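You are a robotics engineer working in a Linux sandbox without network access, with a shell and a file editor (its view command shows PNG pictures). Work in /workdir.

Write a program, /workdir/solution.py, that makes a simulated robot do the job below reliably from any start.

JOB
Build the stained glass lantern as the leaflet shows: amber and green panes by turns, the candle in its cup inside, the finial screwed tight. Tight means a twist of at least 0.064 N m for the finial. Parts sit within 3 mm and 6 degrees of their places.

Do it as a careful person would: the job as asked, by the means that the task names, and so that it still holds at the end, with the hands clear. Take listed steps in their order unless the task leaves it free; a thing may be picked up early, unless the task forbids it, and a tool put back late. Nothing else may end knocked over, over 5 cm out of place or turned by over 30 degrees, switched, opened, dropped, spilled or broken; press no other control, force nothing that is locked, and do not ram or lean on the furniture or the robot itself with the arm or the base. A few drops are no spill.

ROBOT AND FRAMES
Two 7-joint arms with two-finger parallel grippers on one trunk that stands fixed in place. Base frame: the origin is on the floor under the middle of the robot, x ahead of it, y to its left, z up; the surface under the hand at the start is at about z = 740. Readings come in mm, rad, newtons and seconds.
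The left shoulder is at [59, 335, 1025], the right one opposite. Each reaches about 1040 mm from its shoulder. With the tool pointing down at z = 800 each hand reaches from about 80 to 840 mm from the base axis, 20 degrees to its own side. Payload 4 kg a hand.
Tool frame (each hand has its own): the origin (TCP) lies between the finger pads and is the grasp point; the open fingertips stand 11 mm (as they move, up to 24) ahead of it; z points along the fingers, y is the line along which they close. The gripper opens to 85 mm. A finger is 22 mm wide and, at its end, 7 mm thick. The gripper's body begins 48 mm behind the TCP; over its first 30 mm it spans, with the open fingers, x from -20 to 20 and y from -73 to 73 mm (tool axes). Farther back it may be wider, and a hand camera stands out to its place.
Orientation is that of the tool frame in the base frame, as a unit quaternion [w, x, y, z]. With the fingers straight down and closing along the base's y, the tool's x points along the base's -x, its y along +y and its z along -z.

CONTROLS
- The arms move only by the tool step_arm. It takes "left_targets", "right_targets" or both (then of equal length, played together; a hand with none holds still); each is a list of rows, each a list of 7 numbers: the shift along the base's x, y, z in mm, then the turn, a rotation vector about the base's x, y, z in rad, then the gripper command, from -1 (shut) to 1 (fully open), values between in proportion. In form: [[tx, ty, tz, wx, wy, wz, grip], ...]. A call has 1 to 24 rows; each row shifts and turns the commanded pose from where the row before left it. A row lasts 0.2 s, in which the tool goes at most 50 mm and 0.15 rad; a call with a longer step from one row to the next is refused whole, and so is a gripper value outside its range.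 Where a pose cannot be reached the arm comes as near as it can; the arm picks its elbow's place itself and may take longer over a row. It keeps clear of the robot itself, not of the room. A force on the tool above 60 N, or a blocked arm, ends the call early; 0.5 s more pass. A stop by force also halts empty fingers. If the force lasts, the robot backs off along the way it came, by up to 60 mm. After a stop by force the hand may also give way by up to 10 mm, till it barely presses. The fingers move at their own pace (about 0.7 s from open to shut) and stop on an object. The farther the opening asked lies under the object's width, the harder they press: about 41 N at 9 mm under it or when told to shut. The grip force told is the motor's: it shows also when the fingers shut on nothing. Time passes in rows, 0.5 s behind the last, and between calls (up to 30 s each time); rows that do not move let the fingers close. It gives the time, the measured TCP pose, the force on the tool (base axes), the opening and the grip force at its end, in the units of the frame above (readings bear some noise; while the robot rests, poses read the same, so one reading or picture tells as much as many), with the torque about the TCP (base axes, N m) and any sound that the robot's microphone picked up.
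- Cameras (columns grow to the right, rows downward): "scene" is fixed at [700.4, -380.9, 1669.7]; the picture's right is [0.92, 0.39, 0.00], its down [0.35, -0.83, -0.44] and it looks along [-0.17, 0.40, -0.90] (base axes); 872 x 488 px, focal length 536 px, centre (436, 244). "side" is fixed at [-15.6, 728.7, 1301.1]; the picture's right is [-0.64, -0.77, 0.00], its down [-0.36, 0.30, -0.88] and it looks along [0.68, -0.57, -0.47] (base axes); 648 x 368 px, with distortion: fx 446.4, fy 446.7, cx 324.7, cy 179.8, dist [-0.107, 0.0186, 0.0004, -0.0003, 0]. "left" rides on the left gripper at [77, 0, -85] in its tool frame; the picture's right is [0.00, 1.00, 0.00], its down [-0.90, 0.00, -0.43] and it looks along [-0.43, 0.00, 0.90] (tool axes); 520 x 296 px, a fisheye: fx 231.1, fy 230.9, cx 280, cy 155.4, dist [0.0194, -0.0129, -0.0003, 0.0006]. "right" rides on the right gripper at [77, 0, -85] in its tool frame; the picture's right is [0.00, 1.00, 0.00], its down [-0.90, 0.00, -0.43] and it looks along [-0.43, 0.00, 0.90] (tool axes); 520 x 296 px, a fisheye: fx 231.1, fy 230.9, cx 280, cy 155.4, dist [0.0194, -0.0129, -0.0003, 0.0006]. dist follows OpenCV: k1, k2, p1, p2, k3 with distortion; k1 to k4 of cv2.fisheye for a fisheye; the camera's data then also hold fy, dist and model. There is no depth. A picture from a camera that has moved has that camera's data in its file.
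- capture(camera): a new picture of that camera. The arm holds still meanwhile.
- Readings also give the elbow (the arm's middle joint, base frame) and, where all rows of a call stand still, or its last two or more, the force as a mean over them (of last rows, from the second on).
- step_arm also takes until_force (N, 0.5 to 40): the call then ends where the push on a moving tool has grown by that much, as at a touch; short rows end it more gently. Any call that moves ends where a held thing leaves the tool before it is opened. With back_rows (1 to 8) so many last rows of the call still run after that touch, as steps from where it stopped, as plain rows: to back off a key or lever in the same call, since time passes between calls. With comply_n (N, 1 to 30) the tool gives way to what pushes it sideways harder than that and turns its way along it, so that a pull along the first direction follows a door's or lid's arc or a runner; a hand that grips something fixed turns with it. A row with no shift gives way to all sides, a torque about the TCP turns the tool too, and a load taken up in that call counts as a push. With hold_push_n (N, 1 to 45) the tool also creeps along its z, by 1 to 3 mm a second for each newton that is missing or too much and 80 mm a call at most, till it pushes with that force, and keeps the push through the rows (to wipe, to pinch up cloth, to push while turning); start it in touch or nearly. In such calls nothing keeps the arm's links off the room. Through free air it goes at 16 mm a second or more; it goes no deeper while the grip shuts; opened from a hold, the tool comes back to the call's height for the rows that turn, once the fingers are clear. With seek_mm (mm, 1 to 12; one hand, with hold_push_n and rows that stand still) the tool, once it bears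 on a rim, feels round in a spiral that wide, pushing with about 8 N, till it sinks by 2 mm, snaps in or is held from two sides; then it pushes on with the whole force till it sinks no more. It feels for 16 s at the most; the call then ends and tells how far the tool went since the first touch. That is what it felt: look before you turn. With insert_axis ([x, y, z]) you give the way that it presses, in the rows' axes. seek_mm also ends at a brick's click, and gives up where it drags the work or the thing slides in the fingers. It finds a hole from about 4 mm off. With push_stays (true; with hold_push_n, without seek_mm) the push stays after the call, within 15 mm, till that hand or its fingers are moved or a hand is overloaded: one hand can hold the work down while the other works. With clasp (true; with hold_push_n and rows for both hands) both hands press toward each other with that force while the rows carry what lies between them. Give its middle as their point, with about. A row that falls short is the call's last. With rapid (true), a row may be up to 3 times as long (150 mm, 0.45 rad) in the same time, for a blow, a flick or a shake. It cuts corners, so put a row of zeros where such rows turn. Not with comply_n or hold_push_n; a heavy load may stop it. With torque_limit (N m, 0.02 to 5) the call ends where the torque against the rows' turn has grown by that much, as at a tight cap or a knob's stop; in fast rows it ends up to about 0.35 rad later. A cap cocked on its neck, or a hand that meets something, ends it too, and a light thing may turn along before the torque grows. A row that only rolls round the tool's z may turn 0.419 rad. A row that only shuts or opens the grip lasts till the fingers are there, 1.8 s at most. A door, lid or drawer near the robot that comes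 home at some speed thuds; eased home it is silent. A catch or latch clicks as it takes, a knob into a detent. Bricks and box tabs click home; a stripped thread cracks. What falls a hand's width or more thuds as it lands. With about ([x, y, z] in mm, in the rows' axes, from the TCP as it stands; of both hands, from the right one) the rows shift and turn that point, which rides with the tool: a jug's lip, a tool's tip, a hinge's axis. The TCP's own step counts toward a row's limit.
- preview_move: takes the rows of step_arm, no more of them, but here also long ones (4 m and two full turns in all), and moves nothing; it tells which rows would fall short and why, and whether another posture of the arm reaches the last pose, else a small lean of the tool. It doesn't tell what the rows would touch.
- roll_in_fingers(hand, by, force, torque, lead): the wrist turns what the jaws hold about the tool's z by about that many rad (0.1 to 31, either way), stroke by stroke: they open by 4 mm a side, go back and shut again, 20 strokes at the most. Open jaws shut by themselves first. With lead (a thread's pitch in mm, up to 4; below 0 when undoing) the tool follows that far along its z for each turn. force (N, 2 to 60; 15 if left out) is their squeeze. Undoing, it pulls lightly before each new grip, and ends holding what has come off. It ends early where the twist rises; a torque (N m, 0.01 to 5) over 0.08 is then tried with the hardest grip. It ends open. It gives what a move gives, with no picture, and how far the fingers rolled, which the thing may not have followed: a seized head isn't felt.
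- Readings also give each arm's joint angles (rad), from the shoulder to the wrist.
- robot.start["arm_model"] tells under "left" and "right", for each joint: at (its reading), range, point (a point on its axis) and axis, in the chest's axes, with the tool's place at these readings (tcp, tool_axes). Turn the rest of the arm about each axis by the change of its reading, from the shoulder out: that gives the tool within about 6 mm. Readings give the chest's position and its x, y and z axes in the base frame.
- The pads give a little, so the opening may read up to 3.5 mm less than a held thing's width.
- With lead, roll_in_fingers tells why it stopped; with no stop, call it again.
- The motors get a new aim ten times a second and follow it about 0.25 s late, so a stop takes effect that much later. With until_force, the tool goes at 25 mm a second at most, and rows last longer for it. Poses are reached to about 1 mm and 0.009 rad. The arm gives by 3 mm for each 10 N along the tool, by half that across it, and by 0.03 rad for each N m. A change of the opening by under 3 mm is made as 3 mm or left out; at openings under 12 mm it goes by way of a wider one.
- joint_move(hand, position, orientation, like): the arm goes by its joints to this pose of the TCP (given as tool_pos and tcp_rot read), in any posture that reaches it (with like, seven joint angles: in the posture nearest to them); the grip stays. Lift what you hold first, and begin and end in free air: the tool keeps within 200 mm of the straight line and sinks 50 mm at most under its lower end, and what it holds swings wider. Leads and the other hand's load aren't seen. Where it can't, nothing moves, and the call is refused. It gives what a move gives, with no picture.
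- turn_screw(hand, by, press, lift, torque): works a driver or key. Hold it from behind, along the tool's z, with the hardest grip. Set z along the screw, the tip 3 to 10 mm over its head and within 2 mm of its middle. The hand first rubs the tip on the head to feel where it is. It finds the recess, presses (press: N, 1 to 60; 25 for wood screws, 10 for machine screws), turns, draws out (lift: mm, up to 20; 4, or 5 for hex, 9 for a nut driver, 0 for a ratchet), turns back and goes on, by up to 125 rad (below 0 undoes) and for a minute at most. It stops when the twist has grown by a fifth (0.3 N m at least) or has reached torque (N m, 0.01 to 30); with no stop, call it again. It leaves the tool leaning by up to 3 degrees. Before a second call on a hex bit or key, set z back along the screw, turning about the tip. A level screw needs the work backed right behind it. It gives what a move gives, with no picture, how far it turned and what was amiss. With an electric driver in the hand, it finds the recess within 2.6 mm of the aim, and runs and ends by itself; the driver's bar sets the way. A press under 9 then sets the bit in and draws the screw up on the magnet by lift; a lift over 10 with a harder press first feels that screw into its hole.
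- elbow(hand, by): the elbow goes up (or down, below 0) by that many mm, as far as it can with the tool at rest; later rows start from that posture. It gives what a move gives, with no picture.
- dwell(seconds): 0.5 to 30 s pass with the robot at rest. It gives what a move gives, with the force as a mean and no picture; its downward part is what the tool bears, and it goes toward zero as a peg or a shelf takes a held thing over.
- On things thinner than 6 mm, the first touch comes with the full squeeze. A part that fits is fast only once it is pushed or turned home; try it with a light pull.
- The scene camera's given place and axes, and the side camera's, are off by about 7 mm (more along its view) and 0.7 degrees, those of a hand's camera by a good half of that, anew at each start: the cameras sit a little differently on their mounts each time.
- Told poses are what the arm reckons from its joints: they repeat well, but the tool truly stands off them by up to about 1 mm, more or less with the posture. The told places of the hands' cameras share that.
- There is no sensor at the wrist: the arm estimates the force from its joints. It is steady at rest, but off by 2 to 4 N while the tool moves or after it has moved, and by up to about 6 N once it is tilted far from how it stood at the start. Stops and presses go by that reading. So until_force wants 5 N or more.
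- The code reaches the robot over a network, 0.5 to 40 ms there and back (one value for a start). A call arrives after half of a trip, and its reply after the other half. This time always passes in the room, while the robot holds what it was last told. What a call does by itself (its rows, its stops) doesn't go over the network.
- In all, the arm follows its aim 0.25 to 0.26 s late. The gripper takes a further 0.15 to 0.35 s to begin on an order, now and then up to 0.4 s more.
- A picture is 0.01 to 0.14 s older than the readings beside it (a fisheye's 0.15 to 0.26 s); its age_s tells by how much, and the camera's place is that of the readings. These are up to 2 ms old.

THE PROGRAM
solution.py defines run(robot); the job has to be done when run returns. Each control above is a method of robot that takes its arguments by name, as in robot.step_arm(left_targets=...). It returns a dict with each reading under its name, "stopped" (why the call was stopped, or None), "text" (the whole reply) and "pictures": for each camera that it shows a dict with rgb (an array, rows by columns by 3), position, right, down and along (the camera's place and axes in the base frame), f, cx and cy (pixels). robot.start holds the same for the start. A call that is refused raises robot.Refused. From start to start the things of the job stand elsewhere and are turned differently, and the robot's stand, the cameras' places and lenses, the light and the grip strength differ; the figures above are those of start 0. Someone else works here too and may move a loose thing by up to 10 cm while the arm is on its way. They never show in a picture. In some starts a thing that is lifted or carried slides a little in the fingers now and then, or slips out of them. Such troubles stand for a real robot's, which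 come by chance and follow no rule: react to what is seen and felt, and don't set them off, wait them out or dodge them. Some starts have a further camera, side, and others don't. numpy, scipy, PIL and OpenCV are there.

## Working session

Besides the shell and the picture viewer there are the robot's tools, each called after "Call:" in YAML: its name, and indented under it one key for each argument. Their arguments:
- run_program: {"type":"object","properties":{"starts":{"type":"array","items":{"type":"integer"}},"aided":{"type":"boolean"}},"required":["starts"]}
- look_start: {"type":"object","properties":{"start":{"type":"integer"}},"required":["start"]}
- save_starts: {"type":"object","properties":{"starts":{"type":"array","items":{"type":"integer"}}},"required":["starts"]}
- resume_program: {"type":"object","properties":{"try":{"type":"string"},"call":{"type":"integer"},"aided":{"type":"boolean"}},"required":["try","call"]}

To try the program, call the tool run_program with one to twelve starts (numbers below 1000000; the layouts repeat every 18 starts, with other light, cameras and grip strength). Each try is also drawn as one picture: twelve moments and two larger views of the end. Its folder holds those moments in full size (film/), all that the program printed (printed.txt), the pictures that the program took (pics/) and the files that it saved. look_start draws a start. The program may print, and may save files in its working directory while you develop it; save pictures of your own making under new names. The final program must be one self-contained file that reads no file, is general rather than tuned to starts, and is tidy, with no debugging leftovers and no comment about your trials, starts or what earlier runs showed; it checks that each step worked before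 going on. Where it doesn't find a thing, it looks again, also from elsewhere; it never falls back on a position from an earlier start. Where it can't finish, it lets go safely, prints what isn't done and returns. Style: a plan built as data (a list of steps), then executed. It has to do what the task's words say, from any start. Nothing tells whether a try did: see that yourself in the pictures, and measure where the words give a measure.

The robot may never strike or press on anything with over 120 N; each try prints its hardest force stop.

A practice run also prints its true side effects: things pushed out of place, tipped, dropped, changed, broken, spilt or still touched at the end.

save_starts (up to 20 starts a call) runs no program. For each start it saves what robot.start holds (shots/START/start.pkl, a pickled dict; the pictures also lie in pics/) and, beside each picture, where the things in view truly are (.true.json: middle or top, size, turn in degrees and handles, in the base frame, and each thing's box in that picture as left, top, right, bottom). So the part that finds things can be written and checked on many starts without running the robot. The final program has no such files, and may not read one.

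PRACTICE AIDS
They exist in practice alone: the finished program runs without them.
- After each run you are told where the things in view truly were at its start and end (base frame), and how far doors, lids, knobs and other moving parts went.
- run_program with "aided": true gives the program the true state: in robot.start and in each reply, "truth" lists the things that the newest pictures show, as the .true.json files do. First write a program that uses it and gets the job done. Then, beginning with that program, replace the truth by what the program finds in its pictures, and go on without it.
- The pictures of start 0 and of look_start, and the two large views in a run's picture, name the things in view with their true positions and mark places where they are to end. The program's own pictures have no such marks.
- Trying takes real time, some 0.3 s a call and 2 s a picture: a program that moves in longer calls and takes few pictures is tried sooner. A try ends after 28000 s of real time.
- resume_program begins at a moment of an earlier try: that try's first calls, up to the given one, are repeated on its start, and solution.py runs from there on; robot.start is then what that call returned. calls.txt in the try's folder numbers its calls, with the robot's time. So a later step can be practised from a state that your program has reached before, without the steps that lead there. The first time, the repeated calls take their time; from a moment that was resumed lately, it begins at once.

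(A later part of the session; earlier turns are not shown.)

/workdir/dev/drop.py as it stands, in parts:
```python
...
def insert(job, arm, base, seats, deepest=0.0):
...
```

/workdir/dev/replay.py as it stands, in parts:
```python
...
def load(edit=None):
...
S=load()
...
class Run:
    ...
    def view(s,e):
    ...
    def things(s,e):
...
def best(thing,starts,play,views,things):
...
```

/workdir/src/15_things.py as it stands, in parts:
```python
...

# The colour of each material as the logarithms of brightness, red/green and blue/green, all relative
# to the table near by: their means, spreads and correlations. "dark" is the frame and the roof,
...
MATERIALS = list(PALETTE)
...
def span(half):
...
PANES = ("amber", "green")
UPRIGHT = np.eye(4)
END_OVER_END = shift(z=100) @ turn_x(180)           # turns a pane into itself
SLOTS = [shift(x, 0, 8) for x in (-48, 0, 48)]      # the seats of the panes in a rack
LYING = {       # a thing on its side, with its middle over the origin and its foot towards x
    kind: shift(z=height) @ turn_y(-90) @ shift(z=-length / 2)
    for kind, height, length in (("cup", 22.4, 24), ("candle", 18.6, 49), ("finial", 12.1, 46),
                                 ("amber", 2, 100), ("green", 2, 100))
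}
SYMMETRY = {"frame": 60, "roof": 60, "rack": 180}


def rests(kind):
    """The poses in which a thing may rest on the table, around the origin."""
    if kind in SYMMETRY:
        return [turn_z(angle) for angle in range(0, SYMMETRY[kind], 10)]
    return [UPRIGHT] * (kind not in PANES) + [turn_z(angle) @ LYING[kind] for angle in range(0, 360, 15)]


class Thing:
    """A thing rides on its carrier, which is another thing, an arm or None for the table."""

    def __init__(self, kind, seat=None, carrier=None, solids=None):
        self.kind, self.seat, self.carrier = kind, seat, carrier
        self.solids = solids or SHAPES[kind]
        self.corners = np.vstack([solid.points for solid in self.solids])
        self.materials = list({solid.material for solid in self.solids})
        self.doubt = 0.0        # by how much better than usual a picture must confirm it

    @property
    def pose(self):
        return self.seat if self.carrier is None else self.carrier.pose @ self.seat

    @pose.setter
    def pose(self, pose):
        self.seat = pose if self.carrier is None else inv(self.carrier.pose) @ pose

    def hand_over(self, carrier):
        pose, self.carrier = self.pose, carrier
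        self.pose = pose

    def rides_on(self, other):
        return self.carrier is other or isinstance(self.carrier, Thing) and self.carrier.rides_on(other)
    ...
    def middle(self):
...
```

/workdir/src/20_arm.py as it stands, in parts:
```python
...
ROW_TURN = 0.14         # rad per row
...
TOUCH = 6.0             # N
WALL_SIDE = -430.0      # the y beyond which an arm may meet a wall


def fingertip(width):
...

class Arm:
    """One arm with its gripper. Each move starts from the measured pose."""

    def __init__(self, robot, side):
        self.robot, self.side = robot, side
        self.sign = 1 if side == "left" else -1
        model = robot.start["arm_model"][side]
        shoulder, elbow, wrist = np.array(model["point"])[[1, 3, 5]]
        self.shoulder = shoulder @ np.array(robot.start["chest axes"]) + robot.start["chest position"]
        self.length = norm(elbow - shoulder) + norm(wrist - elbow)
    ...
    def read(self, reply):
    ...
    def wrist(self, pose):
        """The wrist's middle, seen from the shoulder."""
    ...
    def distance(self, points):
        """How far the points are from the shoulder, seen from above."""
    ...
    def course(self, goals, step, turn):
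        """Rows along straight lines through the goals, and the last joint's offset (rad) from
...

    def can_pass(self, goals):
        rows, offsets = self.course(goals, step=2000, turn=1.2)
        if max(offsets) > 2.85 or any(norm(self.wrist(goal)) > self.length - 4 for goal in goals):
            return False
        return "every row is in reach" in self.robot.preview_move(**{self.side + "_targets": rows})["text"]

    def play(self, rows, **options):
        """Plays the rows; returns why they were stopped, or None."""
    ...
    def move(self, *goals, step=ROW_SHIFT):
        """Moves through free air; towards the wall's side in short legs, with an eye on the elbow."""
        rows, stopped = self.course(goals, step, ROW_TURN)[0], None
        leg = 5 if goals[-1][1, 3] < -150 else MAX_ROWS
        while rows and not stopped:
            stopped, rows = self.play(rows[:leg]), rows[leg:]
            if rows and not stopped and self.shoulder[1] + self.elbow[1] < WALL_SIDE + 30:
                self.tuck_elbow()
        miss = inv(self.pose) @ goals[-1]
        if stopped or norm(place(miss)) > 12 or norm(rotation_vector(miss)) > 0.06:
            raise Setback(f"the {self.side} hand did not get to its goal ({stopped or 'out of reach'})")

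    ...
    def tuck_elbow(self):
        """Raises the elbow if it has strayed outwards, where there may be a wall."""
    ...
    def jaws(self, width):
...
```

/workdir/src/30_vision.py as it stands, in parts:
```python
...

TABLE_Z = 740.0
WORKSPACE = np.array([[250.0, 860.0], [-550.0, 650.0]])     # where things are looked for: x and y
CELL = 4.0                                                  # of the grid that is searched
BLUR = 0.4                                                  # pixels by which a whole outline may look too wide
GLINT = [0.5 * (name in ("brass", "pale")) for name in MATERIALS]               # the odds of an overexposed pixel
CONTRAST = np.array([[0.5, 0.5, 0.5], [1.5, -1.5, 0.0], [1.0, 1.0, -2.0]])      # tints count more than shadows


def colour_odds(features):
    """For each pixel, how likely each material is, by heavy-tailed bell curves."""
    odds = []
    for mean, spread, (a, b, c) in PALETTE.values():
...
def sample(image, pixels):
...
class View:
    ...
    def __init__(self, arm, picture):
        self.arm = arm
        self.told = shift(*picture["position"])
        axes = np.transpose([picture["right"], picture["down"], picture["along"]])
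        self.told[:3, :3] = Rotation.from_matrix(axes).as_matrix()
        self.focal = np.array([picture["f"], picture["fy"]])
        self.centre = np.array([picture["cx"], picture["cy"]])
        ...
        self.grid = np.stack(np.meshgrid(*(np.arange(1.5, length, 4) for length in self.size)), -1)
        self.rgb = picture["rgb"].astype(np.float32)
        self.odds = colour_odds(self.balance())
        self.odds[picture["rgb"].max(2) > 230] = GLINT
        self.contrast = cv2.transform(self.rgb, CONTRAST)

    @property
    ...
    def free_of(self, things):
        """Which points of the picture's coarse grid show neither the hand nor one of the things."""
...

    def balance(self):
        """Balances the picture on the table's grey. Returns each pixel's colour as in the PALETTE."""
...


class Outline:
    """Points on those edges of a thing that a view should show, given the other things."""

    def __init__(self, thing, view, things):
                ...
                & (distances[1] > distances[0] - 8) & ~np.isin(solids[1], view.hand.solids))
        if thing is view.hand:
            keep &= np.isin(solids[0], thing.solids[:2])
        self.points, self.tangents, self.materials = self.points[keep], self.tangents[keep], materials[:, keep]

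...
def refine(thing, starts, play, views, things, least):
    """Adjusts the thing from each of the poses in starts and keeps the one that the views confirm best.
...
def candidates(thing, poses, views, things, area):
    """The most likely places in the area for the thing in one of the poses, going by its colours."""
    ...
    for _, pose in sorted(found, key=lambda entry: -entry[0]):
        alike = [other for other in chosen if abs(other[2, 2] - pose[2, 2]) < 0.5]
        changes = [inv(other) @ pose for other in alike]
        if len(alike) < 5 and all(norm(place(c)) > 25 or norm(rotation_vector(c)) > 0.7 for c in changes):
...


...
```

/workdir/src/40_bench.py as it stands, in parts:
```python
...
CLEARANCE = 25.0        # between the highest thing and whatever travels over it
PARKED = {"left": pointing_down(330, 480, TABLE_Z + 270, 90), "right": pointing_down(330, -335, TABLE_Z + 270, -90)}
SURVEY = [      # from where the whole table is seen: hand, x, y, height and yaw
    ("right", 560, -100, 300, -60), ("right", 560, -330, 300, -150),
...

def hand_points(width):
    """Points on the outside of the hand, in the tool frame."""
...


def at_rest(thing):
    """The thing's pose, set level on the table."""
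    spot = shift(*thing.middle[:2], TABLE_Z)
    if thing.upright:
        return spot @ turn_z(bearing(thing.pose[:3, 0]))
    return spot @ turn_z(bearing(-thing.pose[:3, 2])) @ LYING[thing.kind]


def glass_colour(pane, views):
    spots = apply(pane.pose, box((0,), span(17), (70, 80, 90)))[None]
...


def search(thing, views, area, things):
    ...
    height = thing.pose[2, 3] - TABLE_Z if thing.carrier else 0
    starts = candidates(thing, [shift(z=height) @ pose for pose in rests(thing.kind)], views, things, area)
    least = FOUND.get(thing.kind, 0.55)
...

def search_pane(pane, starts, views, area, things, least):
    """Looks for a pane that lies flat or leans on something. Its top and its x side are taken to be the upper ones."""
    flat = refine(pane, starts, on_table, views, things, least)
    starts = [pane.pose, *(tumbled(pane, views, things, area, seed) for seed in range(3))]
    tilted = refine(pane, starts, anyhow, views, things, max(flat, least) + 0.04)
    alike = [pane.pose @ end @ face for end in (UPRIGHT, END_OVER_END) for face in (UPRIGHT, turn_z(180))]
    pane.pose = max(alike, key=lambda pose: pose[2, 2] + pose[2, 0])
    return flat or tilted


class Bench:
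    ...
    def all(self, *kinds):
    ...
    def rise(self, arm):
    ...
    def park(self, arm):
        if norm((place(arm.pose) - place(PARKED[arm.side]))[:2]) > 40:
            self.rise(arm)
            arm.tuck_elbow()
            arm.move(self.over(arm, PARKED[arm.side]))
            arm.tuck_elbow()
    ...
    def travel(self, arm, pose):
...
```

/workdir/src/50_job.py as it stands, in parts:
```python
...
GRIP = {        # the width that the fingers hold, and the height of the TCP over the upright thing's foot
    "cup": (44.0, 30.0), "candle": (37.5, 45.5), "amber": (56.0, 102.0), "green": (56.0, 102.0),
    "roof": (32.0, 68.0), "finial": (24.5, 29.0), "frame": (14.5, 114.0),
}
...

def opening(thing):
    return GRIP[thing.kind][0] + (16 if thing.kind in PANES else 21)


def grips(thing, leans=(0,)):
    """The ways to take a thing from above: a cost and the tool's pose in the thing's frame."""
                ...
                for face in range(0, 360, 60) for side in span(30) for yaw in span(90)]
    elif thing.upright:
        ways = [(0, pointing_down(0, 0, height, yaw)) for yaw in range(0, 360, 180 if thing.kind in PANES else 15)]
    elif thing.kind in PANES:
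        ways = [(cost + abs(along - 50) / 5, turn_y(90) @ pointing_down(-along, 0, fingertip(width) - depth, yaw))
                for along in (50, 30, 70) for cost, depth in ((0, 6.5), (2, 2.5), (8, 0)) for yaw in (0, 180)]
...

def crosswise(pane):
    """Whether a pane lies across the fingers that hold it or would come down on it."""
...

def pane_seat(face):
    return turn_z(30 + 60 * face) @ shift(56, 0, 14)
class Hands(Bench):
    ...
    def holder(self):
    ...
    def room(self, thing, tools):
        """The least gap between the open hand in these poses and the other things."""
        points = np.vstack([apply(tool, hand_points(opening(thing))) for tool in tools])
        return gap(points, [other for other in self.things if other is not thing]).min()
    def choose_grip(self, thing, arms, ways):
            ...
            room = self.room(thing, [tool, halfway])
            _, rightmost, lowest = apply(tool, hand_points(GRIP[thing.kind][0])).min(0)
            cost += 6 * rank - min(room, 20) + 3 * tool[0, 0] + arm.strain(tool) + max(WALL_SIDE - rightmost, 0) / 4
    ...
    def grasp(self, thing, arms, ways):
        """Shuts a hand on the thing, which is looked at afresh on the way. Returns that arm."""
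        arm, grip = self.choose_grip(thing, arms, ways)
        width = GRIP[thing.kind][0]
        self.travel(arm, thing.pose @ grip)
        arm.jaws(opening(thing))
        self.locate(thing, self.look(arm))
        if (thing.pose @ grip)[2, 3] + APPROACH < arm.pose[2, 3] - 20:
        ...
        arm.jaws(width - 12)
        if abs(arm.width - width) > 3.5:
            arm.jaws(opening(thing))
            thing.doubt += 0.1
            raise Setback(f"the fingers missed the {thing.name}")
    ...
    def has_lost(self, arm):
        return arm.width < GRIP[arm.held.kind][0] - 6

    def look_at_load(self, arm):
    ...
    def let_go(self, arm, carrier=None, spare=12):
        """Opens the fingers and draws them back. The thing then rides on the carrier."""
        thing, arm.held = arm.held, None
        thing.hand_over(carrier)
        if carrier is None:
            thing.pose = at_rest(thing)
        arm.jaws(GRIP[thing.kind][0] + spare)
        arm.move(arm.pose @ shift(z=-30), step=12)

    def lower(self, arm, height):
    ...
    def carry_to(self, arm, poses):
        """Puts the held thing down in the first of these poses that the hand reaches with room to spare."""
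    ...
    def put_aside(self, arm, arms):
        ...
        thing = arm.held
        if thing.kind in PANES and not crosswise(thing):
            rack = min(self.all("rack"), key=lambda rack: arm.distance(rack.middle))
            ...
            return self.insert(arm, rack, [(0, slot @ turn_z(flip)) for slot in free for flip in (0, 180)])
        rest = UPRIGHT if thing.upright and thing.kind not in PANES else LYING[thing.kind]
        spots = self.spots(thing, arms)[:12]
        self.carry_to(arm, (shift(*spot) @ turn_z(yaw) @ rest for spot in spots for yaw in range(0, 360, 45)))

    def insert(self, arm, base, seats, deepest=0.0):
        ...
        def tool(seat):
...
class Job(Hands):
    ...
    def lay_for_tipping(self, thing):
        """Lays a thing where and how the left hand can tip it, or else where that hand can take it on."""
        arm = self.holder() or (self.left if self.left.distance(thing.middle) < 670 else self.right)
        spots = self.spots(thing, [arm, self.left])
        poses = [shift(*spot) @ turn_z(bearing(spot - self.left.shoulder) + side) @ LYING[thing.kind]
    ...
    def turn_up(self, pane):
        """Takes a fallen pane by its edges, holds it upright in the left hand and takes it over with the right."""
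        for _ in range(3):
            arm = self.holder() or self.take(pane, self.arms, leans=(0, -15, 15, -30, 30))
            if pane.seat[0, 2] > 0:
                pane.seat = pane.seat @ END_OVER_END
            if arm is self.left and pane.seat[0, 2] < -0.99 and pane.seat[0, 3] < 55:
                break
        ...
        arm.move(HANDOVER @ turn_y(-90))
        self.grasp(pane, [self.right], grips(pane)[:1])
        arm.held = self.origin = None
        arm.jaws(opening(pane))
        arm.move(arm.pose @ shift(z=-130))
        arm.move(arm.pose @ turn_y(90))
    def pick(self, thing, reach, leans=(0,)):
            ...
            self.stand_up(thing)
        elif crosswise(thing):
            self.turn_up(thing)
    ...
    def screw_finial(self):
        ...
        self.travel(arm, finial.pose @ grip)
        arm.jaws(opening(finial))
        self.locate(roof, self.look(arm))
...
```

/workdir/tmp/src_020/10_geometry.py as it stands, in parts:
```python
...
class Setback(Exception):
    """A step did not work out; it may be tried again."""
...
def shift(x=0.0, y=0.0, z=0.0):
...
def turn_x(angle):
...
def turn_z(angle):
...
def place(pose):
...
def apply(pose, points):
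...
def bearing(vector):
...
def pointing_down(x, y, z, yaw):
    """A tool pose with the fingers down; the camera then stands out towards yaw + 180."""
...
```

```bash
cd /workdir; cat > tmp/light.py <<'E'
import sys; sys.path.insert(0,'dev')
from replay import *
rows=[]
for d in glob.glob('shots/*'):
    n=int(d.split('/')[1]); s=pickle.load(open(d+'/start.pkl','rb'))
    for side in ('left','right'):
        im=s['pictures'][side]['rgb'].astype(np.float32)[20:170,150:410]
        m=im.mean(2); tint=im/(m[...,None]+1); med=np.median(tint.reshape(-1,3),0); k=(np.abs(tint-med).max(2)<0.04)&(m>np.percentile(m,30))
        hp=m-cv2.medianBlur(m,3); noise=hp[k].std()/np.median(m[k])
        g=cv2.GaussianBlur(m,(0,0),.5); e1=np.percentile(np.hypot(*np.gradient(g)),99.5)/np.percentile(np.hypot(*np.gradient(cv2.GaussianBlur(m,(0,0),2))),99.5)
        rows.append((n,side=='left',np.percentile(im.max(2)[k],50),np.percentile(im.max(2)[k],90),med[0]/med[1],med[2]/med[1],noise*100,e1))
A=np.array(rows); names='med p90 rg bg noise sharp'.split(); print(len(A))
for j,nm in enumerate(names):
    o=np.argsort(A[:,2+j]); f=lambda I:' '.join('%d%s:%.3g'%(A[i,0],'RL'[int(A[i,1])],A[i,2+j]) for i in I)
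    print(nm,np.percentile(A[:,2+j],[10,50,90]).round(2),'\n  low',f(o[:7]),'\n  high',f(o[::-1][:12]))
print(A[A[:,0]==79])
E
python tmp/light.py; df -h . | tail -1
```

```text
196
med [147.5 166.  191. ] 
  low 1042R:119 12R:124 1038R:129 1045R:131 17L:135 1026L:137 1053L:140 
  high 1049R:255 79L:229 15R:219 1068R:210 1041R:208 1072L:205 8L:199 1050R:199 1011R:198 12L:198 1010R:197 1012R:197
p90 [167. 187. 214.] 
  low 1042R:135 12R:143 1038R:146 1045R:147 1053L:153 17L:155 1026L:155 
  high 1049R:255 15R:255 79L:252 1068R:240 1072L:238 1050R:230 1041R:229 12L:227 1016R:226 1011R:226 1010R:226 1012R:225
rg [0.96 0.98 1.02] 
  low 6R:0.899 1007L:0.919 2L:0.937 1073R:0.939 1050L:0.944 1038R:0.945 1064L:0.946 
  high 1029R:1.11 1016L:1.1 1030R:1.07 1041R:1.07 1004R:1.06 1045L:1.05 1072R:1.04 1031R:1.04 1064R:1.03 1014R:1.03 1002R:1.03 1009L:1.03
bg [0.9  0.93 0.96] 
  low 1056R:0.875 1041R:0.877 1041L:0.88 1009L:0.881 1030R:0.882 3R:0.883 1002R:0.884 
  high 1078L:0.985 79L:0.981 1061L:0.979 1007L:0.978 1004L:0.973 1015L:0.97 1073R:0.969 12L:0.965 1073L:0.965 1076L:0.965 1011L:0.962 15L:0.962
noise [0.36 0.57 1.  ] 
  low 1043R:0.29 1044R:0.292 1047L:0.293 1007L:0.304 1069L:0.307 1014L:0.309 1046L:0.32 
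  high 12R:1.29 8R:1.23 1025R:1.19 1042L:1.18 1001R:1.15 1027R:1.14 1048L:1.12 1077L:1.09 1071L:1.08 1073L:1.08 1030L:1.07 1032L:1.07
sharp [1.65 1.92 2.25] 
  low 1059L:1.32 2R:1.33 1028R:1.37 1010R:1.44 1055L:1.49 1073L:1.5 1019L:1.51 
  high 1042L:2.53 1013R:2.51 1077R:2.46 1059R:2.46 1070R:2.39 6R:2.39 1036L:2.39 3L:2.36 1041R:2.35 79L:2.32 8R:2.32 1004R:2.32
[[ 79.     1.   229.   252.     0.95   0.98   0.42   2.32]
 [ 79.     0.   175.   197.     1.     0.92   0.38   2.3 ]]
/dev/vda        252G  4.3G   77G   6% /
```

```bash
cd /workdir; python - <<'E'
import sys; sys.path.insert(0,'dev')
from replay import *
L=[(1049,'right'),(1049,'left'),(15,'right'),(1068,'right'),(1042,'right'),(1029,'right')]
ims=[pickle.load(open(f'shots/{n}/start.pkl','rb'))['pictures'][s]['rgb'] for n,s in L]
cv2.imwrite('tmp/a.png',np.vstack([np.hstack(ims[i:i+2]) for i in (0,2,4)])[...,::-1])
E
```

```text
(no output)
```

View /workdir/tmp/a.png

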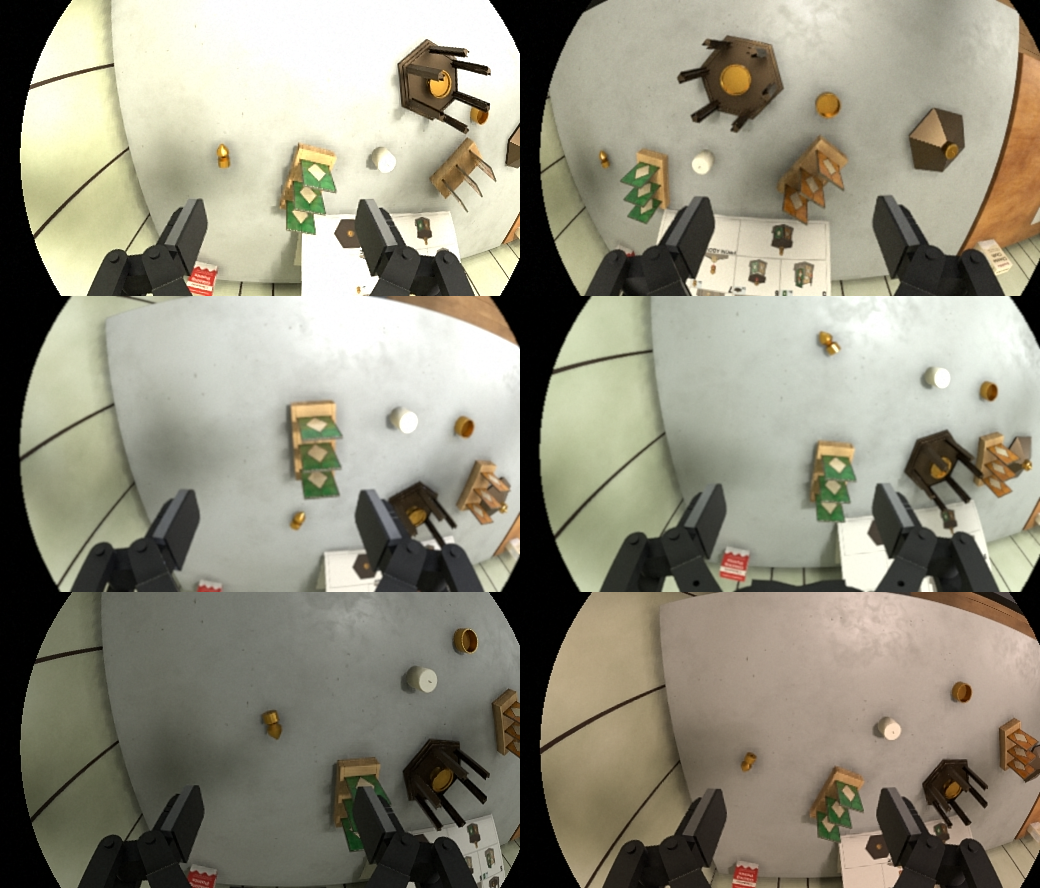

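```bash
cd /workdir; python - <<'E'
def sub(path, old, new, n=1):
    s=open(path).read(); assert s.count(old)==n, (path, old, s.count(old)); open(path,'w').write(s.replace(old,new))
p='src/15_things.py'
sub(p,'''END_OVER_END = shift(z=100) @ turn_x(180)           # turns a pane into itself
''','')
sub(p,'''SYMMETRY = {"frame": 60, "roof": 60, "rack": 180}


def rests(kind):
    """The poses in which a thing may rest on the table, around the origin."""
    if kind in SYMMETRY:
        return [turn_z(angle) for angle in range(0, SYMMETRY[kind], 10)]
    return [UPRIGHT] * (kind not in PANES) + [turn_z(angle) @ LYING[kind] for angle in range(0, 360, 15)]
''','''ON_EDGE = shift(z=28) @ turn_x(90) @ shift(z=-50)       # a pane on its long edge
SYMMETRY = {"frame": 60, "roof": 60, "rack": 180}


def rests(kind):
    """The ways in which a thing may rest on the table."""
    return [UPRIGHT] if kind in SYMMETRY else [UPRIGHT, LYING[kind]] + [ON_EDGE] * (kind in PANES)


def rests_all_round(kind):
    """The poses in which a thing may rest on the table, around the origin."""
    if kind in SYMMETRY or kind in PANES:
        return [turn_z(angle) @ rest for rest in rests(kind) for angle in range(0, SYMMETRY.get(kind, 180), 10)]
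    return [UPRIGHT] + [turn_z(angle) @ LYING[kind] for angle in range(0, 360, 15)]


def same_pane(pose):
    """The four poses in which a pane fills the same space."""
    return [pose @ end @ face for end in (UPRIGHT, shift(z=100) @ turn_x(180)) for face in (UPRIGHT, turn_z(180))]
''')
sub(p,'''    @property
    def upright(self):
        return self.pose[2, 2] > 0.7
''','''    @property
    def rest(self):
        """The way of resting that is nearest to how it stands, or to how it hangs under a hand that points down."""
        up = -self.seat[2, :3] if isinstance(self.carrier, Arm) else self.pose[2, :3]
        return max(rests(self.kind), key=lambda rest: rest[2, :3] @ up)
''')

p='src/20_arm.py'
sub(p,'''WALL_SIDE = -430.0      # the y beyond which an arm may meet a wall
''','''WALL_SIDE = -430.0      # the y beyond which an arm may meet a wall
PARKED = {"left": pointing_down(330, 480, TABLE_Z + 270, 90), "right": pointing_down(330, -345, TABLE_Z + 270, -90)}
''')
s=open('src/40_bench.py').read(); i=s.index('def hand_points'); j=s.index('def at_rest'); hp=s[i:j]
sub('src/40_bench.py',hp,'')
sub(p,'''class Arm:
''',hp+'''class Arm:
''')
sub('src/40_bench.py','''PARKED = {"left": pointing_down(330, 480, TABLE_Z + 270, 90), "right": pointing_down(330, -335, TABLE_Z + 270, -90)}
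''','')
sub('src/30_vision.py','''TABLE_Z = 740.0
''','')
sub('src/15_things.py','''# The colour of each material''','''TABLE_Z = 740.0

# The colour of each material''')
sub(p,'''    def can_pass(self, goals):
        rows, offsets = self.course(goals, step=2000, turn=1.2)
        if max(offsets) > 2.85 or any(norm(self.wrist(goal)) > self.length - 4 for goal in goals):
            return False
''','''    def is_clear(self, pose):
        """Whether the hand keeps off the other one, which is parked."""
        parked = place(PARKED["right" if self.side == "left" else "left"])
        return norm((apply(pose, hand_points(85)) - parked)[:, :2], axis=1).min() > 150

    def can_pass(self, goals):
        rows, offsets = self.course(goals, step=2000, turn=1.2)
        if max(offsets) > 2.85 or any(norm(self.wrist(g)) > self.length - 4 or not self.is_clear(g) for g in goals):
            return False
''')
sub(p,'''            stopped, rows = self.play(rows[:leg]), rows[leg:]
            if rows and not stopped and self.shoulder[1] + self.elbow[1] < WALL_SIDE + 30:
                self.tuck_elbow()
''','''            start = place(self.pose)
            stopped, rows = self.play(rows[:leg]), rows[leg:]
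            if stopped:
                back = start - place(self.pose)
                self.play(self.course([shift(*back * 40 / max(norm(back), 40)) @ self.pose], 15, ROW_TURN)[0])
            elif rows and self.shoulder[1] + self.elbow[1] < WALL_SIDE + 30:
                self.tuck_elbow()
''')
sub(p,'''"""Moves through free air; towards the wall's side in short legs, with an eye on the elbow."""''','''"""Moves through free air, and backs off from what it meets. Towards the wall's side it goes
        in short legs, with an eye on the elbow."""''')

p='src/30_vision.py'
sub(p,'''GLINT = [0.5 * (name in ("brass", "pale")) for name in MATERIALS]               # the odds of an overexposed pixel
CONTRAST = np.array([[0.5, 0.5, 0.5], [1.5, -1.5, 0.0], [1.0, 1.0, -2.0]])      # tints count more than shadows
''','''CONTRAST = np.array([[0.5, 0.5, 0.5], [1.5, -1.5, 0.0], [1.0, 1.0, -2.0]])      # tints count more than shadows
WHITISH = [MATERIALS.index("pale"), MATERIALS.index("wax")]
# The odds of an overexposed pixel: in general, and of a white one where the table is that bright too.
GLINT = [{"brass": 0.5, "pale": 0.5, "wood": 0.5}.get(name, 0) for name in MATERIALS]
GLARE = [{"table": 0.65, "pale": 0.35}.get(name, 0) for name in MATERIALS]
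''')
sub(p,'''        self.rgb = picture["rgb"].astype(np.float32)
        self.odds = colour_odds(self.balance())
        self.odds[picture["rgb"].max(2) > 230] = GLINT
        self.contrast = cv2.transform(self.rgb, CONTRAST)
''','''        self.read_colours(picture["rgb"].astype(np.float32))
''')
s=open(p).read(); i=s.index('    def balance(self):'); j=s.index('class Outline')
sub(p,s[i:j],'''    def table_colour(self, rgb):
        """The table's tint, its mean brightness, and its brightness around each pixel."""
        rays, origin = self.rays(self.grid), place(self.pose)
        ground = origin[:2] + rays[..., :2] * (origin[2] - TABLE_Z) / np.maximum(-rays[..., 2:], 1e-3)
        table = self.free_of([]) & ((ground > WORKSPACE[:, 0] + 40) & (ground < WORKSPACE[:, 1] - 80)).all(-1)
        small = cv2.resize(rgb, table.shape[::-1], interpolation=cv2.INTER_AREA) + 1
        bright, tint = small.mean(2), small / small.mean(2, keepdims=True)
        white = table & (small.max(2) > 250) & (small.min(2) > 215)
        table &= small.max(2) <= 250
        if table.sum() < 50:
            raise Setback(f"the {self.arm.side} camera does not see the table")
        table &= bright > 0.55 * np.percentile(bright[table], 80)
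        self.arm.whites.append(np.median(tint[table], axis=0))
        off_white = np.abs(tint - np.median(self.arm.whites, axis=0)).max(2)
        table &= off_white < max(0.025, np.percentile(off_white[table], 10))
        level, weight = np.median(bright[table | white]), (table | white).astype(np.float32)
        light = (ndimage.gaussian_filter(weight * bright, 6) + 0.02 * level) / (ndimage.gaussian_filter(weight, 6) + 0.02)
        return np.median(tint[table], axis=0), level, cv2.resize(light, self.size)

    def read_colours(self, rgb):
        """Balances the picture on the table's grey, and finds the odds of the materials at each pixel."""
        tint, level, light = self.table_colour(rgb)
        self.contrast = cv2.transform(rgb / tint / level, CONTRAST)
        red, green, blue = cv2.split(cv2.GaussianBlur(rgb, (0, 0), 0.7) / tint / light[..., None] + 0.05)
        self.odds = colour_odds(np.log(np.dstack([(red + green + blue) / 3.15, red / green, blue / green])))
        light *= tint.max()
        overexposed = rgb.max(2) > np.clip(1.2 * light, 230, 250)
        self.glare = overexposed & (rgb.min(2) > 215) & (light > 215)
        self.odds[overexposed], self.odds[self.glare] = GLINT, GLARE


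''')
sub(p,'''        if thing is view.hand:
''','''        glare = sample(view.glare.astype(np.float32), np.stack([pixels - 2 * normals, pixels + 2 * normals])) > 0.5
        keep &= ~(glare.all(0) & np.isin(materials[0], WHITISH))
        if thing is view.hand:
''')

p='src/40_bench.py'
s=open(p).read(); i=s.index('def at_rest'); j=s.index('def glass_colour')
sub(p,s[i:j],'''def at_rest(thing):
    """The thing's pose, set level on the table."""
    return shift(*thing.middle[:2], TABLE_Z) @ turn_z(bearing((thing.pose @ inv(thing.rest))[:3, 0])) @ thing.rest


''')
sub(p,"for pose in rests(thing.kind)]","for pose in rests_all_round(thing.kind)]")
sub(p,'''    """Looks for a pane that lies flat or leans on something. Its top and its x side are taken to be the upper ones."""
    flat = refine(pane, starts, on_table, views, things, least)
''','''    """Looks for a pane that rests on the table or leans on something. Its axes are taken to point upwards."""
    level = refine(pane, starts, on_table, views, things, least)
''')
sub(p,'''max(flat, least) + 0.04)
    alike = [pane.pose @ end @ face for end in (UPRIGHT, END_OVER_END) for face in (UPRIGHT, turn_z(180))]
    pane.pose = max(alike, key=lambda pose: pose[2, 2] + pose[2, 0])
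    return flat or tilted
''','''max(level, least) + 0.04)
    pane.pose = max(same_pane(pane.pose), key=lambda pose: pose[2, :3].sum())
    return level or tilted
''')
sub('src/30_vision.py','''        alike = [other for other in chosen if abs(other[2, 2] - pose[2, 2]) < 0.5]
''','''        alike = [other for other in chosen if other[2, :3] @ pose[2, :3] > 0.5]
''')

p='src/50_job.py'
sub(p,'''def opening(thing):
    return GRIP[thing.kind][0] + (16 if thing.kind in PANES else 21)
''','''def girth(thing, tool):
    """The width that the fingers hold of a thing when the hand has this pose."""
    by_faces = thing.kind in PANES and abs(tool[:3, 1] @ thing.pose[:3, 0]) > 0.7
    return 4.0 if by_faces else GRIP[thing.kind][0]


def opening(thing, tool):
    return girth(thing, tool) + (16 if thing.kind in PANES else 21)
''')
sub(p,'''    elif thing.upright:
        ways''','''    elif thing.rest is UPRIGHT:
        ways''')
sub(p,'''    elif thing.kind in PANES:
        ways = [(cost''','''    elif thing.rest is ON_EDGE:
        ways = [(abs(along - 50) / 5, turn_x(-90) @ pointing_down(0, -along, 37, yaw))
                for along in (50, 30, 70) for yaw in span(90)]
    elif thing.kind in PANES:
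        ways = [(cost''')
s=open(p).read(); i=s.index('def crosswise'); j=s.index('def pane_seat')
sub(p,s[i:j],'')
sub(p,"hand_points(opening(thing))) for tool in tools","hand_points(opening(thing, tool))) for tool in tools")
sub(p,"apply(tool, hand_points(GRIP[thing.kind][0])).min(0)","apply(tool, hand_points(girth(thing, tool))).min(0)")
sub(p,'''        width = GRIP[thing.kind][0]
        self.travel(arm, thing.pose @ grip)
        arm.jaws(opening(thing))
''','''        width, wide = girth(thing, thing.pose @ grip), opening(thing, thing.pose @ grip)
        self.travel(arm, thing.pose @ grip)
        arm.jaws(wide)
''')
sub(p,'''        if abs(arm.width - width) > 3.5:
            arm.jaws(opening(thing))
''','''        if abs(arm.width - width) > min(3.5, 0.6 * width):
            arm.jaws(wide)
''')
sub(p,'''        return arm.width < GRIP[arm.held.kind][0] - 6
''','''        width = girth(arm.held, arm.pose)
        return arm.width < width - min(6, 0.6 * width)
''')
sub(p,'''        thing, arm.held = arm.held, None
        thing.hand_over(carrier)
        if carrier is None:
            thing.pose = at_rest(thing)
        arm.jaws(GRIP[thing.kind][0] + spare)
''','''        thing, arm.held = arm.held, None
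        thing.hand_over(carrier)
        width = girth(thing, arm.pose)
        if carrier is None:
            thing.pose = at_rest(thing)
        arm.jaws(width + spare)
''')
sub(p,"if thing.kind in PANES and not crosswise(thing):","if thing.kind in PANES and thing.rest is UPRIGHT:")
sub(p,'''        rest = UPRIGHT if thing.upright and thing.kind not in PANES else LYING[thing.kind]
        spots = self.spots(thing, arms)[:12]
        self.carry_to(arm, (shift(*spot) @ turn_z(yaw) @ rest for spot in spots for yaw in range(0, 360, 45)))
''','''        spots = self.spots(thing, arms)[:12]
        self.carry_to(arm, (shift(*spot) @ turn_z(yaw) @ thing.rest for spot in spots for yaw in range(0, 360, 45)))
''')
sub(p,'''        self.rise(arm)
        arm.jaws(opening(pane))
''','''        self.rise(arm)
        arm.jaws(70)
''')
sub(p,'''        arm = self.holder() or (self.left if self.left.distance(thing.middle) < 670 else self.right)
''','''        on_the_left = self.left.distance(thing.middle) < 670 and thing.middle[1] > -100
        arm = self.holder() or (self.left if on_the_left else self.right)
''')
sub(p,'''            if thing.upright:
                return
''','''            if thing.rest is UPRIGHT:
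                return
''')
sub(p,'''        """Takes a fallen pane by its edges, holds it upright in the left hand and takes it over with the right."""
''','''        """Takes a fallen pane by its middle, holds it upright in the left hand and takes it over with the right."""
''')
sub(p,'''            if pane.seat[0, 2] > 0:
                pane.seat = pane.seat @ END_OVER_END
''','''            pane.seat = min(same_pane(pane.seat), key=lambda seat: seat[0, 2] + seat[2, 0] + seat[2, 1])
''')
sub(p,'''        self.grasp(pane, [self.right], grips(pane)[:1])
        arm.held = self.origin = None
        arm.jaws(opening(pane))
''','''        tops = [pointing_down(0, 0, GRIP[pane.kind][1], yaw) for yaw in (0, 180)]
        self.grasp(pane, [self.right], [(0, top) for top in tops if (pane.pose @ top)[1, 0] < 0.5])
        arm.held = self.origin = None
        arm.jaws(opening(pane, arm.pose))
''')
sub(p,"        elif crosswise(thing):","        elif thing.rest is not UPRIGHT:")
sub(p,"arm.jaws(opening(finial))","arm.jaws(opening(finial, arm.pose))",2)
E
grep -n "upright\b" src/*.py | grep -v '"""\|#'; ./build.sh; awk 'length>120{print FILENAME": "FNR": "length}' src/*.py
cat > tmp/edge.py <<'E'
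import sys; sys.path.insert(0,'dev')
from replay import *
import time
R=Run('runs/024_start78'); L=R.L
V=[R.view(e) for e in L[47:56]]; T=[t for t in R.things(L[50]) if not(t.kind=='green' and t.middle[1]<-150)]
t=S.Thing('green',S.shift(702,-212,740))
for n in (4,5,6,9):
    area=np.clip(np.array([702,-212.])[:,None]+[-160,160],S.WORKSPACE[:,:1],S.WORKSPACE[:,1:]) if n==4 else S.WORKSPACE
    t0=time.time(); C=S.candidates(t,S.rests_all_round('green'),V[:n],T+[t],area)
    out=[]
    for c in C:
        q,s=best(t,[c],S.on_table,V[:n],T+[t]); m=S.apply(s,[0,0,50]); out.append((round(q,2),m.round().tolist()))
    print(n,round(time.time()-t0),sorted(out)[::-1][:4],len(C))
E
python tmp/edge.py
```

```text
1516 solution.py
src/30_vision.py: 94: 122
4 1 [(np.float64(0.68), [721.0, -47.0, 768.0]), (np.float64(0.67), [721.0, -46.0, 768.0]), (np.float64(0.58), [816.0, -131.0, 742.0]), (np.float64(0.58), [790.0, -131.0, 768.0])] 15
5 1 [(np.float64(0.76), [721.0, -47.0, 768.0]), (np.float64(0.75), [721.0, -46.0, 768.0]), (np.float64(0.57), [816.0, -131.0, 742.0]), (np.float64(0.53), [781.0, 2.0, 768.0])] 15
6 1 [(np.float64(0.76), [721.0, -47.0, 768.0]), (np.float64(0.75), [721.0, -46.0, 768.0]), (np.float64(0.57), [816.0, -131.0, 742.0]), (np.float64(0.53), [781.0, 2.0, 768.0])] 15
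9 2 [(np.float64(0.82), [722.0, -46.0, 768.0]), (np.float64(0.82), [721.0, -47.0, 768.0]), (np.float64(0.52), [816.0, -132.0, 742.0]), (np.float64(0.48), [717.0, -74.0, 768.0])] 15
```

```bash
cd /workdir && cat build.sh && wc -l src/*.py dev/*.py && cat src/10_geometry.py src/15_things.py
```

```text
#!/bin/bash
# build.sh [hook files...]: concatenates the sources into solution.py
cd /workdir && cat src/[0-9]*.py "$@" > solution.py && python -m py_compile solution.py && python -m pyflakes solution.py 2>/dev/null; wc -l solution.py
    77 src/10_geometry.py
   184 src/15_things.py
   167 src/20_arm.py
   340 src/30_vision.py
   227 src/40_bench.py
   521 src/50_job.py
   377 dev/base_job.py
    56 dev/base_things.py
     7 dev/calib.py
     5 dev/data.py
    27 dev/drop.py
    38 dev/explore1.py
    46 dev/explore2.py
    35 dev/explore3.py
    37 dev/explore4.py
    20 dev/explore5.py
    35 dev/explore6.py
    27 dev/explore7.py
    26 dev/explore8.py
     9 dev/explore9.py
    28 dev/geo.py
    66 dev/hook.py
    36 dev/kin0.py
    28 dev/layouts.py
    45 dev/lib0.py
    73 dev/lib1.py
    21 dev/ortho.py
    23 dev/ortho2.py
    19 dev/palette.py
    34 dev/panefit.py
    14 dev/plan_view.py
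    41 dev/replay.py
   115 dev/shapefit.py
    10 dev/sheet.py
    43 dev/sift_ba.py
    52 dev/vis.py
  2909 total
"""Builds the stained glass lantern: cup, candle, six panes, roof and finial.

Lengths are in mm and angles in degrees unless a name says otherwise. A pose is a 4 x 4 matrix in
the base frame. Each thing has its origin in the middle of its foot, with z along its axis.
"""
import heapq
import itertools

import cv2
import numpy as np
from numpy.linalg import inv, norm
from scipy import ndimage
from scipy.spatial import ConvexHull
from scipy.spatial.transform import Rotation


class Setback(Exception):
    """A step did not work out; it may be tried again."""


# ------------------------------------------------------------------------------------- geometry

def shift(x=0.0, y=0.0, z=0.0):
    pose = np.eye(4)
    pose[:3, 3] = x, y, z
    return pose


def twist(six):
    """The pose that shifts by six[:3] and turns by the rotation vector six[3:] (rad)."""
    pose = shift(*six[:3])
    pose[:3, :3] = cv2.Rodrigues(np.array(six[3:], float))[0]
    return pose


def turn_x(angle):
    return twist([0, 0, 0, np.radians(angle), 0, 0])


def turn_y(angle):
    return twist([0, 0, 0, 0, np.radians(angle), 0])


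def turn_z(angle):
    return twist([0, 0, 0, 0, 0, np.radians(angle)])


def place(pose):
    return pose[:3, 3]


def apply(pose, points):
    return np.asarray(points, float) @ pose[:3, :3].T + pose[:3, 3]


def rotation_vector(pose):
    return Rotation.from_matrix(pose[:3, :3]).as_rotvec()


def bearing(vector):
    return np.degrees(np.arctan2(vector[1], vector[0]))


def wrap(angle, period=360.0):
    return (angle + period / 2) % period - period / 2


def at_height(pose, z):
    return shift(z=z - pose[2, 3]) @ pose


DOWN = turn_y(180)


def pointing_down(x, y, z, yaw):
    """A tool pose with the fingers down; the camera then stands out towards yaw + 180."""
    return shift(x, y, z) @ turn_z(yaw) @ DOWN


# --------------------------------------------------------------------------------------- things

TABLE_Z = 740.0

# The colour of each material as the logarithms of brightness, red/green and blue/green, all relative
# to the table near by: their means, spreads and correlations. "dark" is the frame and the roof,
# "pale" the candle's top and the panes' diamonds, "other" the fingers and the panes' rims.
PALETTE = {
    "table": ((0.0, 0.0, 0.0), (0.08, 0.011, 0.023), (0.0, 0.1, 0.1)),
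    "dark": ((-1.18, 0.19, -0.29), (0.4, 0.042, 0.093), (-0.4, 0.6, -0.7)),
    "brass": ((-0.55, 0.31, -0.87), (0.38, 0.094, 0.28), (-0.65, 0.55, -0.85)),
    "wood": ((-0.25, 0.22, -0.35), (0.29, 0.026, 0.05), (-0.3, 0.5, -0.5)),
    "amber": ((-0.66, 0.4, -0.79), (0.33, 0.07, 0.34), (-0.2, 0.3, -0.8)),
    "green": ((-0.83, -0.32, -0.45), (0.3, 0.22, 0.15), (0.1, 0.6, 0.3)),
    "pale": ((0.08, 0.06, -0.12), (0.33, 0.042, 0.087), (-0.7, 0.75, -0.85)),
    "wax": ((-0.11, 0.04, -0.11), (0.28, 0.015, 0.05), (-0.1, 0.6, -0.3)),
    "other": ((-1.1, 0.01, -0.05), (0.5, 0.029, 0.06), (0.1, 0.3, -0.2)),
}
MATERIALS = list(PALETTE)
TABLE, OTHER = MATERIALS.index("table"), MATERIALS.index("other")


class Solid:
    """A convex body of one material."""

    def __init__(self, material, points):
        hull = ConvexHull(points)
        self.material = MATERIALS.index(material)
        self.points = hull.points[hull.vertices]
        self.planes = np.unique(hull.equations.round(5), axis=0)
        self.middle = self.points.mean(0)
        self.size = norm(self.points - self.middle, axis=1).max()

    def distance(self, origin, rays):
        """How far each ray goes until it meets the solid; infinite where it misses."""
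        result = np.full(len(rays), np.inf)
        offset = self.middle - origin
        close = offset @ offset - (rays @ offset) ** 2 < self.size ** 2
        if close.any():
            slope = rays[close] @ self.planes[:, :3].T + 1e-12
            cut = -(self.planes[:, :3] @ origin + self.planes[:, 3]) / slope
            enter, leave = np.where(slope < 0, cut, 0).max(1), np.where(slope > 0, cut, np.inf).min(1)
            result[close] = np.where(enter < leave, enter, np.inf)
        return result


def rings(corners, *profile):
    """The corners of regular polygons, each given as (radius, z)."""
    angles = np.linspace(0, 2 * np.pi, corners, endpoint=False)
    return np.array([[r * np.cos(a), r * np.sin(a), z] for r, z in profile for a in angles])


def box(xs, ys, zs):
    return np.array(list(itertools.product(xs, ys, zs)), float)


def span(half):
    return -half, half


def frame_solids():
    wing = apply(turn_z(30), box((51, 61), (-24.4,), (14, 114.5)))
    post = np.vstack([wing, wing * [1, -1, 1], box((70.5,), (0,), (14, 114.5))])
    return [Solid("dark", rings(6, (82, 0), (83, 7), (72, 16))),
            Solid("brass", rings(24, (27, 37), (27, 40))),
            *(Solid("dark", apply(turn_z(angle), post)) for angle in range(0, 360, 60))]


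def pane_solids(colour):
    glass = box(span(0.02), span(27.6), (0.9, 99.3))
    diamond = np.vstack([box(span(0.02), span(16), (50.9,)), box(span(0.02), (0,), (22.2, 79.6))])
    return [Solid("other", box(span(1.9), span(27.5), (1, 100))),
            *(Solid(colour, glass + [x, 0, 0]) for x in span(2)),
            *(Solid("pale", diamond + [x, 0, 0]) for x in span(2.1))]


def hand_solids(width):
    tip, half = fingertip(width), width / 2
    pad = np.vstack([box(span(9.7), (half - 0.5, half + 6.5), (tip - 1.2, tip - 38)),
                     box(span(5), (half + 15,), (tip - 9.5, tip - 38))])
    links = np.vstack([box(span(19), (half - 2, half + 26), (tip - 38,)),
                       box(span(20), (5, half + 40), (-55,))])
    return [Solid("other", part * [1, side, 1]) for part in (pad, links) for side in (1, -1)]


SHAPES = {
    "frame": frame_solids(),
    "cup": [Solid("brass", rings(24, (22.4, 0), (22.2, 23.8)))],
    "candle": [Solid("wax", rings(24, (18.6, 0), (18.6, 41.5))),
               Solid("pale", rings(24, (18.62, 41.4), (18.62, 41.6))),
               Solid("other", rings(6, (0.9, 41.6), (0.9, 49)))],
    "amber": pane_solids("amber"),
    "green": pane_solids("green"),
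    "rack": [Solid("wood", box(span(70), span(36), (0, 27.5)))],
    "roof": [Solid("dark", rings(6, (78.5, 0), (82.2, 10.5), (18.5, 44.5))),
             Solid("brass", rings(24, (16.1, 44), (16.1, 63))),
             Solid("brass", rings(8, (3, 63), (3, 76)))],
    "finial": [Solid("brass", rings(16, (11.8, 0), (11.8, 14))),
               Solid("brass", rings(8, (6, 14), (6, 20))),
               Solid("brass", rings(16, (6, 19), (12.3, 25.5), (11.2, 32.5), (1.5, 46)))],
}
PANES = ("amber", "green")
UPRIGHT = np.eye(4)
SLOTS = [shift(x, 0, 8) for x in (-48, 0, 48)]      # the seats of the panes in a rack
LYING = {       # a thing on its side, with its middle over the origin and its foot towards x
    kind: shift(z=height) @ turn_y(-90) @ shift(z=-length / 2)
    for kind, height, length in (("cup", 22.4, 24), ("candle", 18.6, 49), ("finial", 12.1, 46),
                                 ("amber", 2, 100), ("green", 2, 100))
}
ON_EDGE = shift(z=28) @ turn_x(90) @ shift(z=-50)       # a pane on its long edge
SYMMETRY = {"frame": 60, "roof": 60, "rack": 180}


def rests(kind):
    """The ways in which a thing may rest on the table."""
    return [UPRIGHT] if kind in SYMMETRY else [UPRIGHT, LYING[kind]] + [ON_EDGE] * (kind in PANES)


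def rests_all_round(kind):
    """The poses in which a thing may rest on the table, around the origin."""
    if kind in SYMMETRY or kind in PANES:
        return [turn_z(angle) @ rest for rest in rests(kind) for angle in range(0, SYMMETRY.get(kind, 180), 10)]
    return [UPRIGHT] + [turn_z(angle) @ LYING[kind] for angle in range(0, 360, 15)]


def same_pane(pose):
    """The four poses in which a pane fills the same space."""
    return [pose @ end @ face for end in (UPRIGHT, shift(z=100) @ turn_x(180)) for face in (UPRIGHT, turn_z(180))]


class Thing:
    """A thing rides on its carrier, which is another thing, an arm or None for the table."""

    def __init__(self, kind, seat=None, carrier=None, solids=None):
        self.kind, self.seat, self.carrier = kind, seat, carrier
        self.solids = solids or SHAPES[kind]
        self.corners = np.vstack([solid.points for solid in self.solids])
        self.materials = list({solid.material for solid in self.solids})
        self.doubt = 0.0        # by how much better than usual a picture must confirm it

    @property
    def pose(self):
        return self.seat if self.carrier is None else self.carrier.pose @ self.seat

    @pose.setter
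    def pose(self, pose):
        self.seat = pose if self.carrier is None else inv(self.carrier.pose) @ pose

    def hand_over(self, carrier):
        pose, self.carrier = self.pose, carrier
        self.pose = pose

    def rides_on(self, other):
        return self.carrier is other or isinstance(self.carrier, Thing) and self.carrier.rides_on(other)

    @property
    def middle(self):
        return apply(self.pose, [0, 0, self.corners[:, 2].max() / 2])

    @property
    def rest(self):
        """The way of resting that is nearest to how it stands, or to how it hangs under a hand that points down."""
        up = -self.seat[2, :3] if isinstance(self.carrier, Arm) else self.pose[2, :3]
        return max(rests(self.kind), key=lambda rest: rest[2, :3] @ up)

    @property
    def name(self):
        return self.kind + " pane" * (self.kind in PANES)


def cast(origin, rays, things):
    """The solid that each ray meets first (or None), its material and its distance."""
    solids = np.full(len(rays), None)
    materials, least = np.full(len(rays), TABLE), np.full(len(rays), np.inf)
    for thing in things:
        pose = thing.pose
        start, directions = (origin - place(pose)) @ pose[:3, :3], rays @ pose[:3, :3]
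        for solid in thing.solids:
            distance = solid.distance(start, directions)
            nearer = distance < least
            solids[nearer], materials[nearer], least[nearer] = solid, solid.material, distance[nearer]
    return solids, materials, least
```

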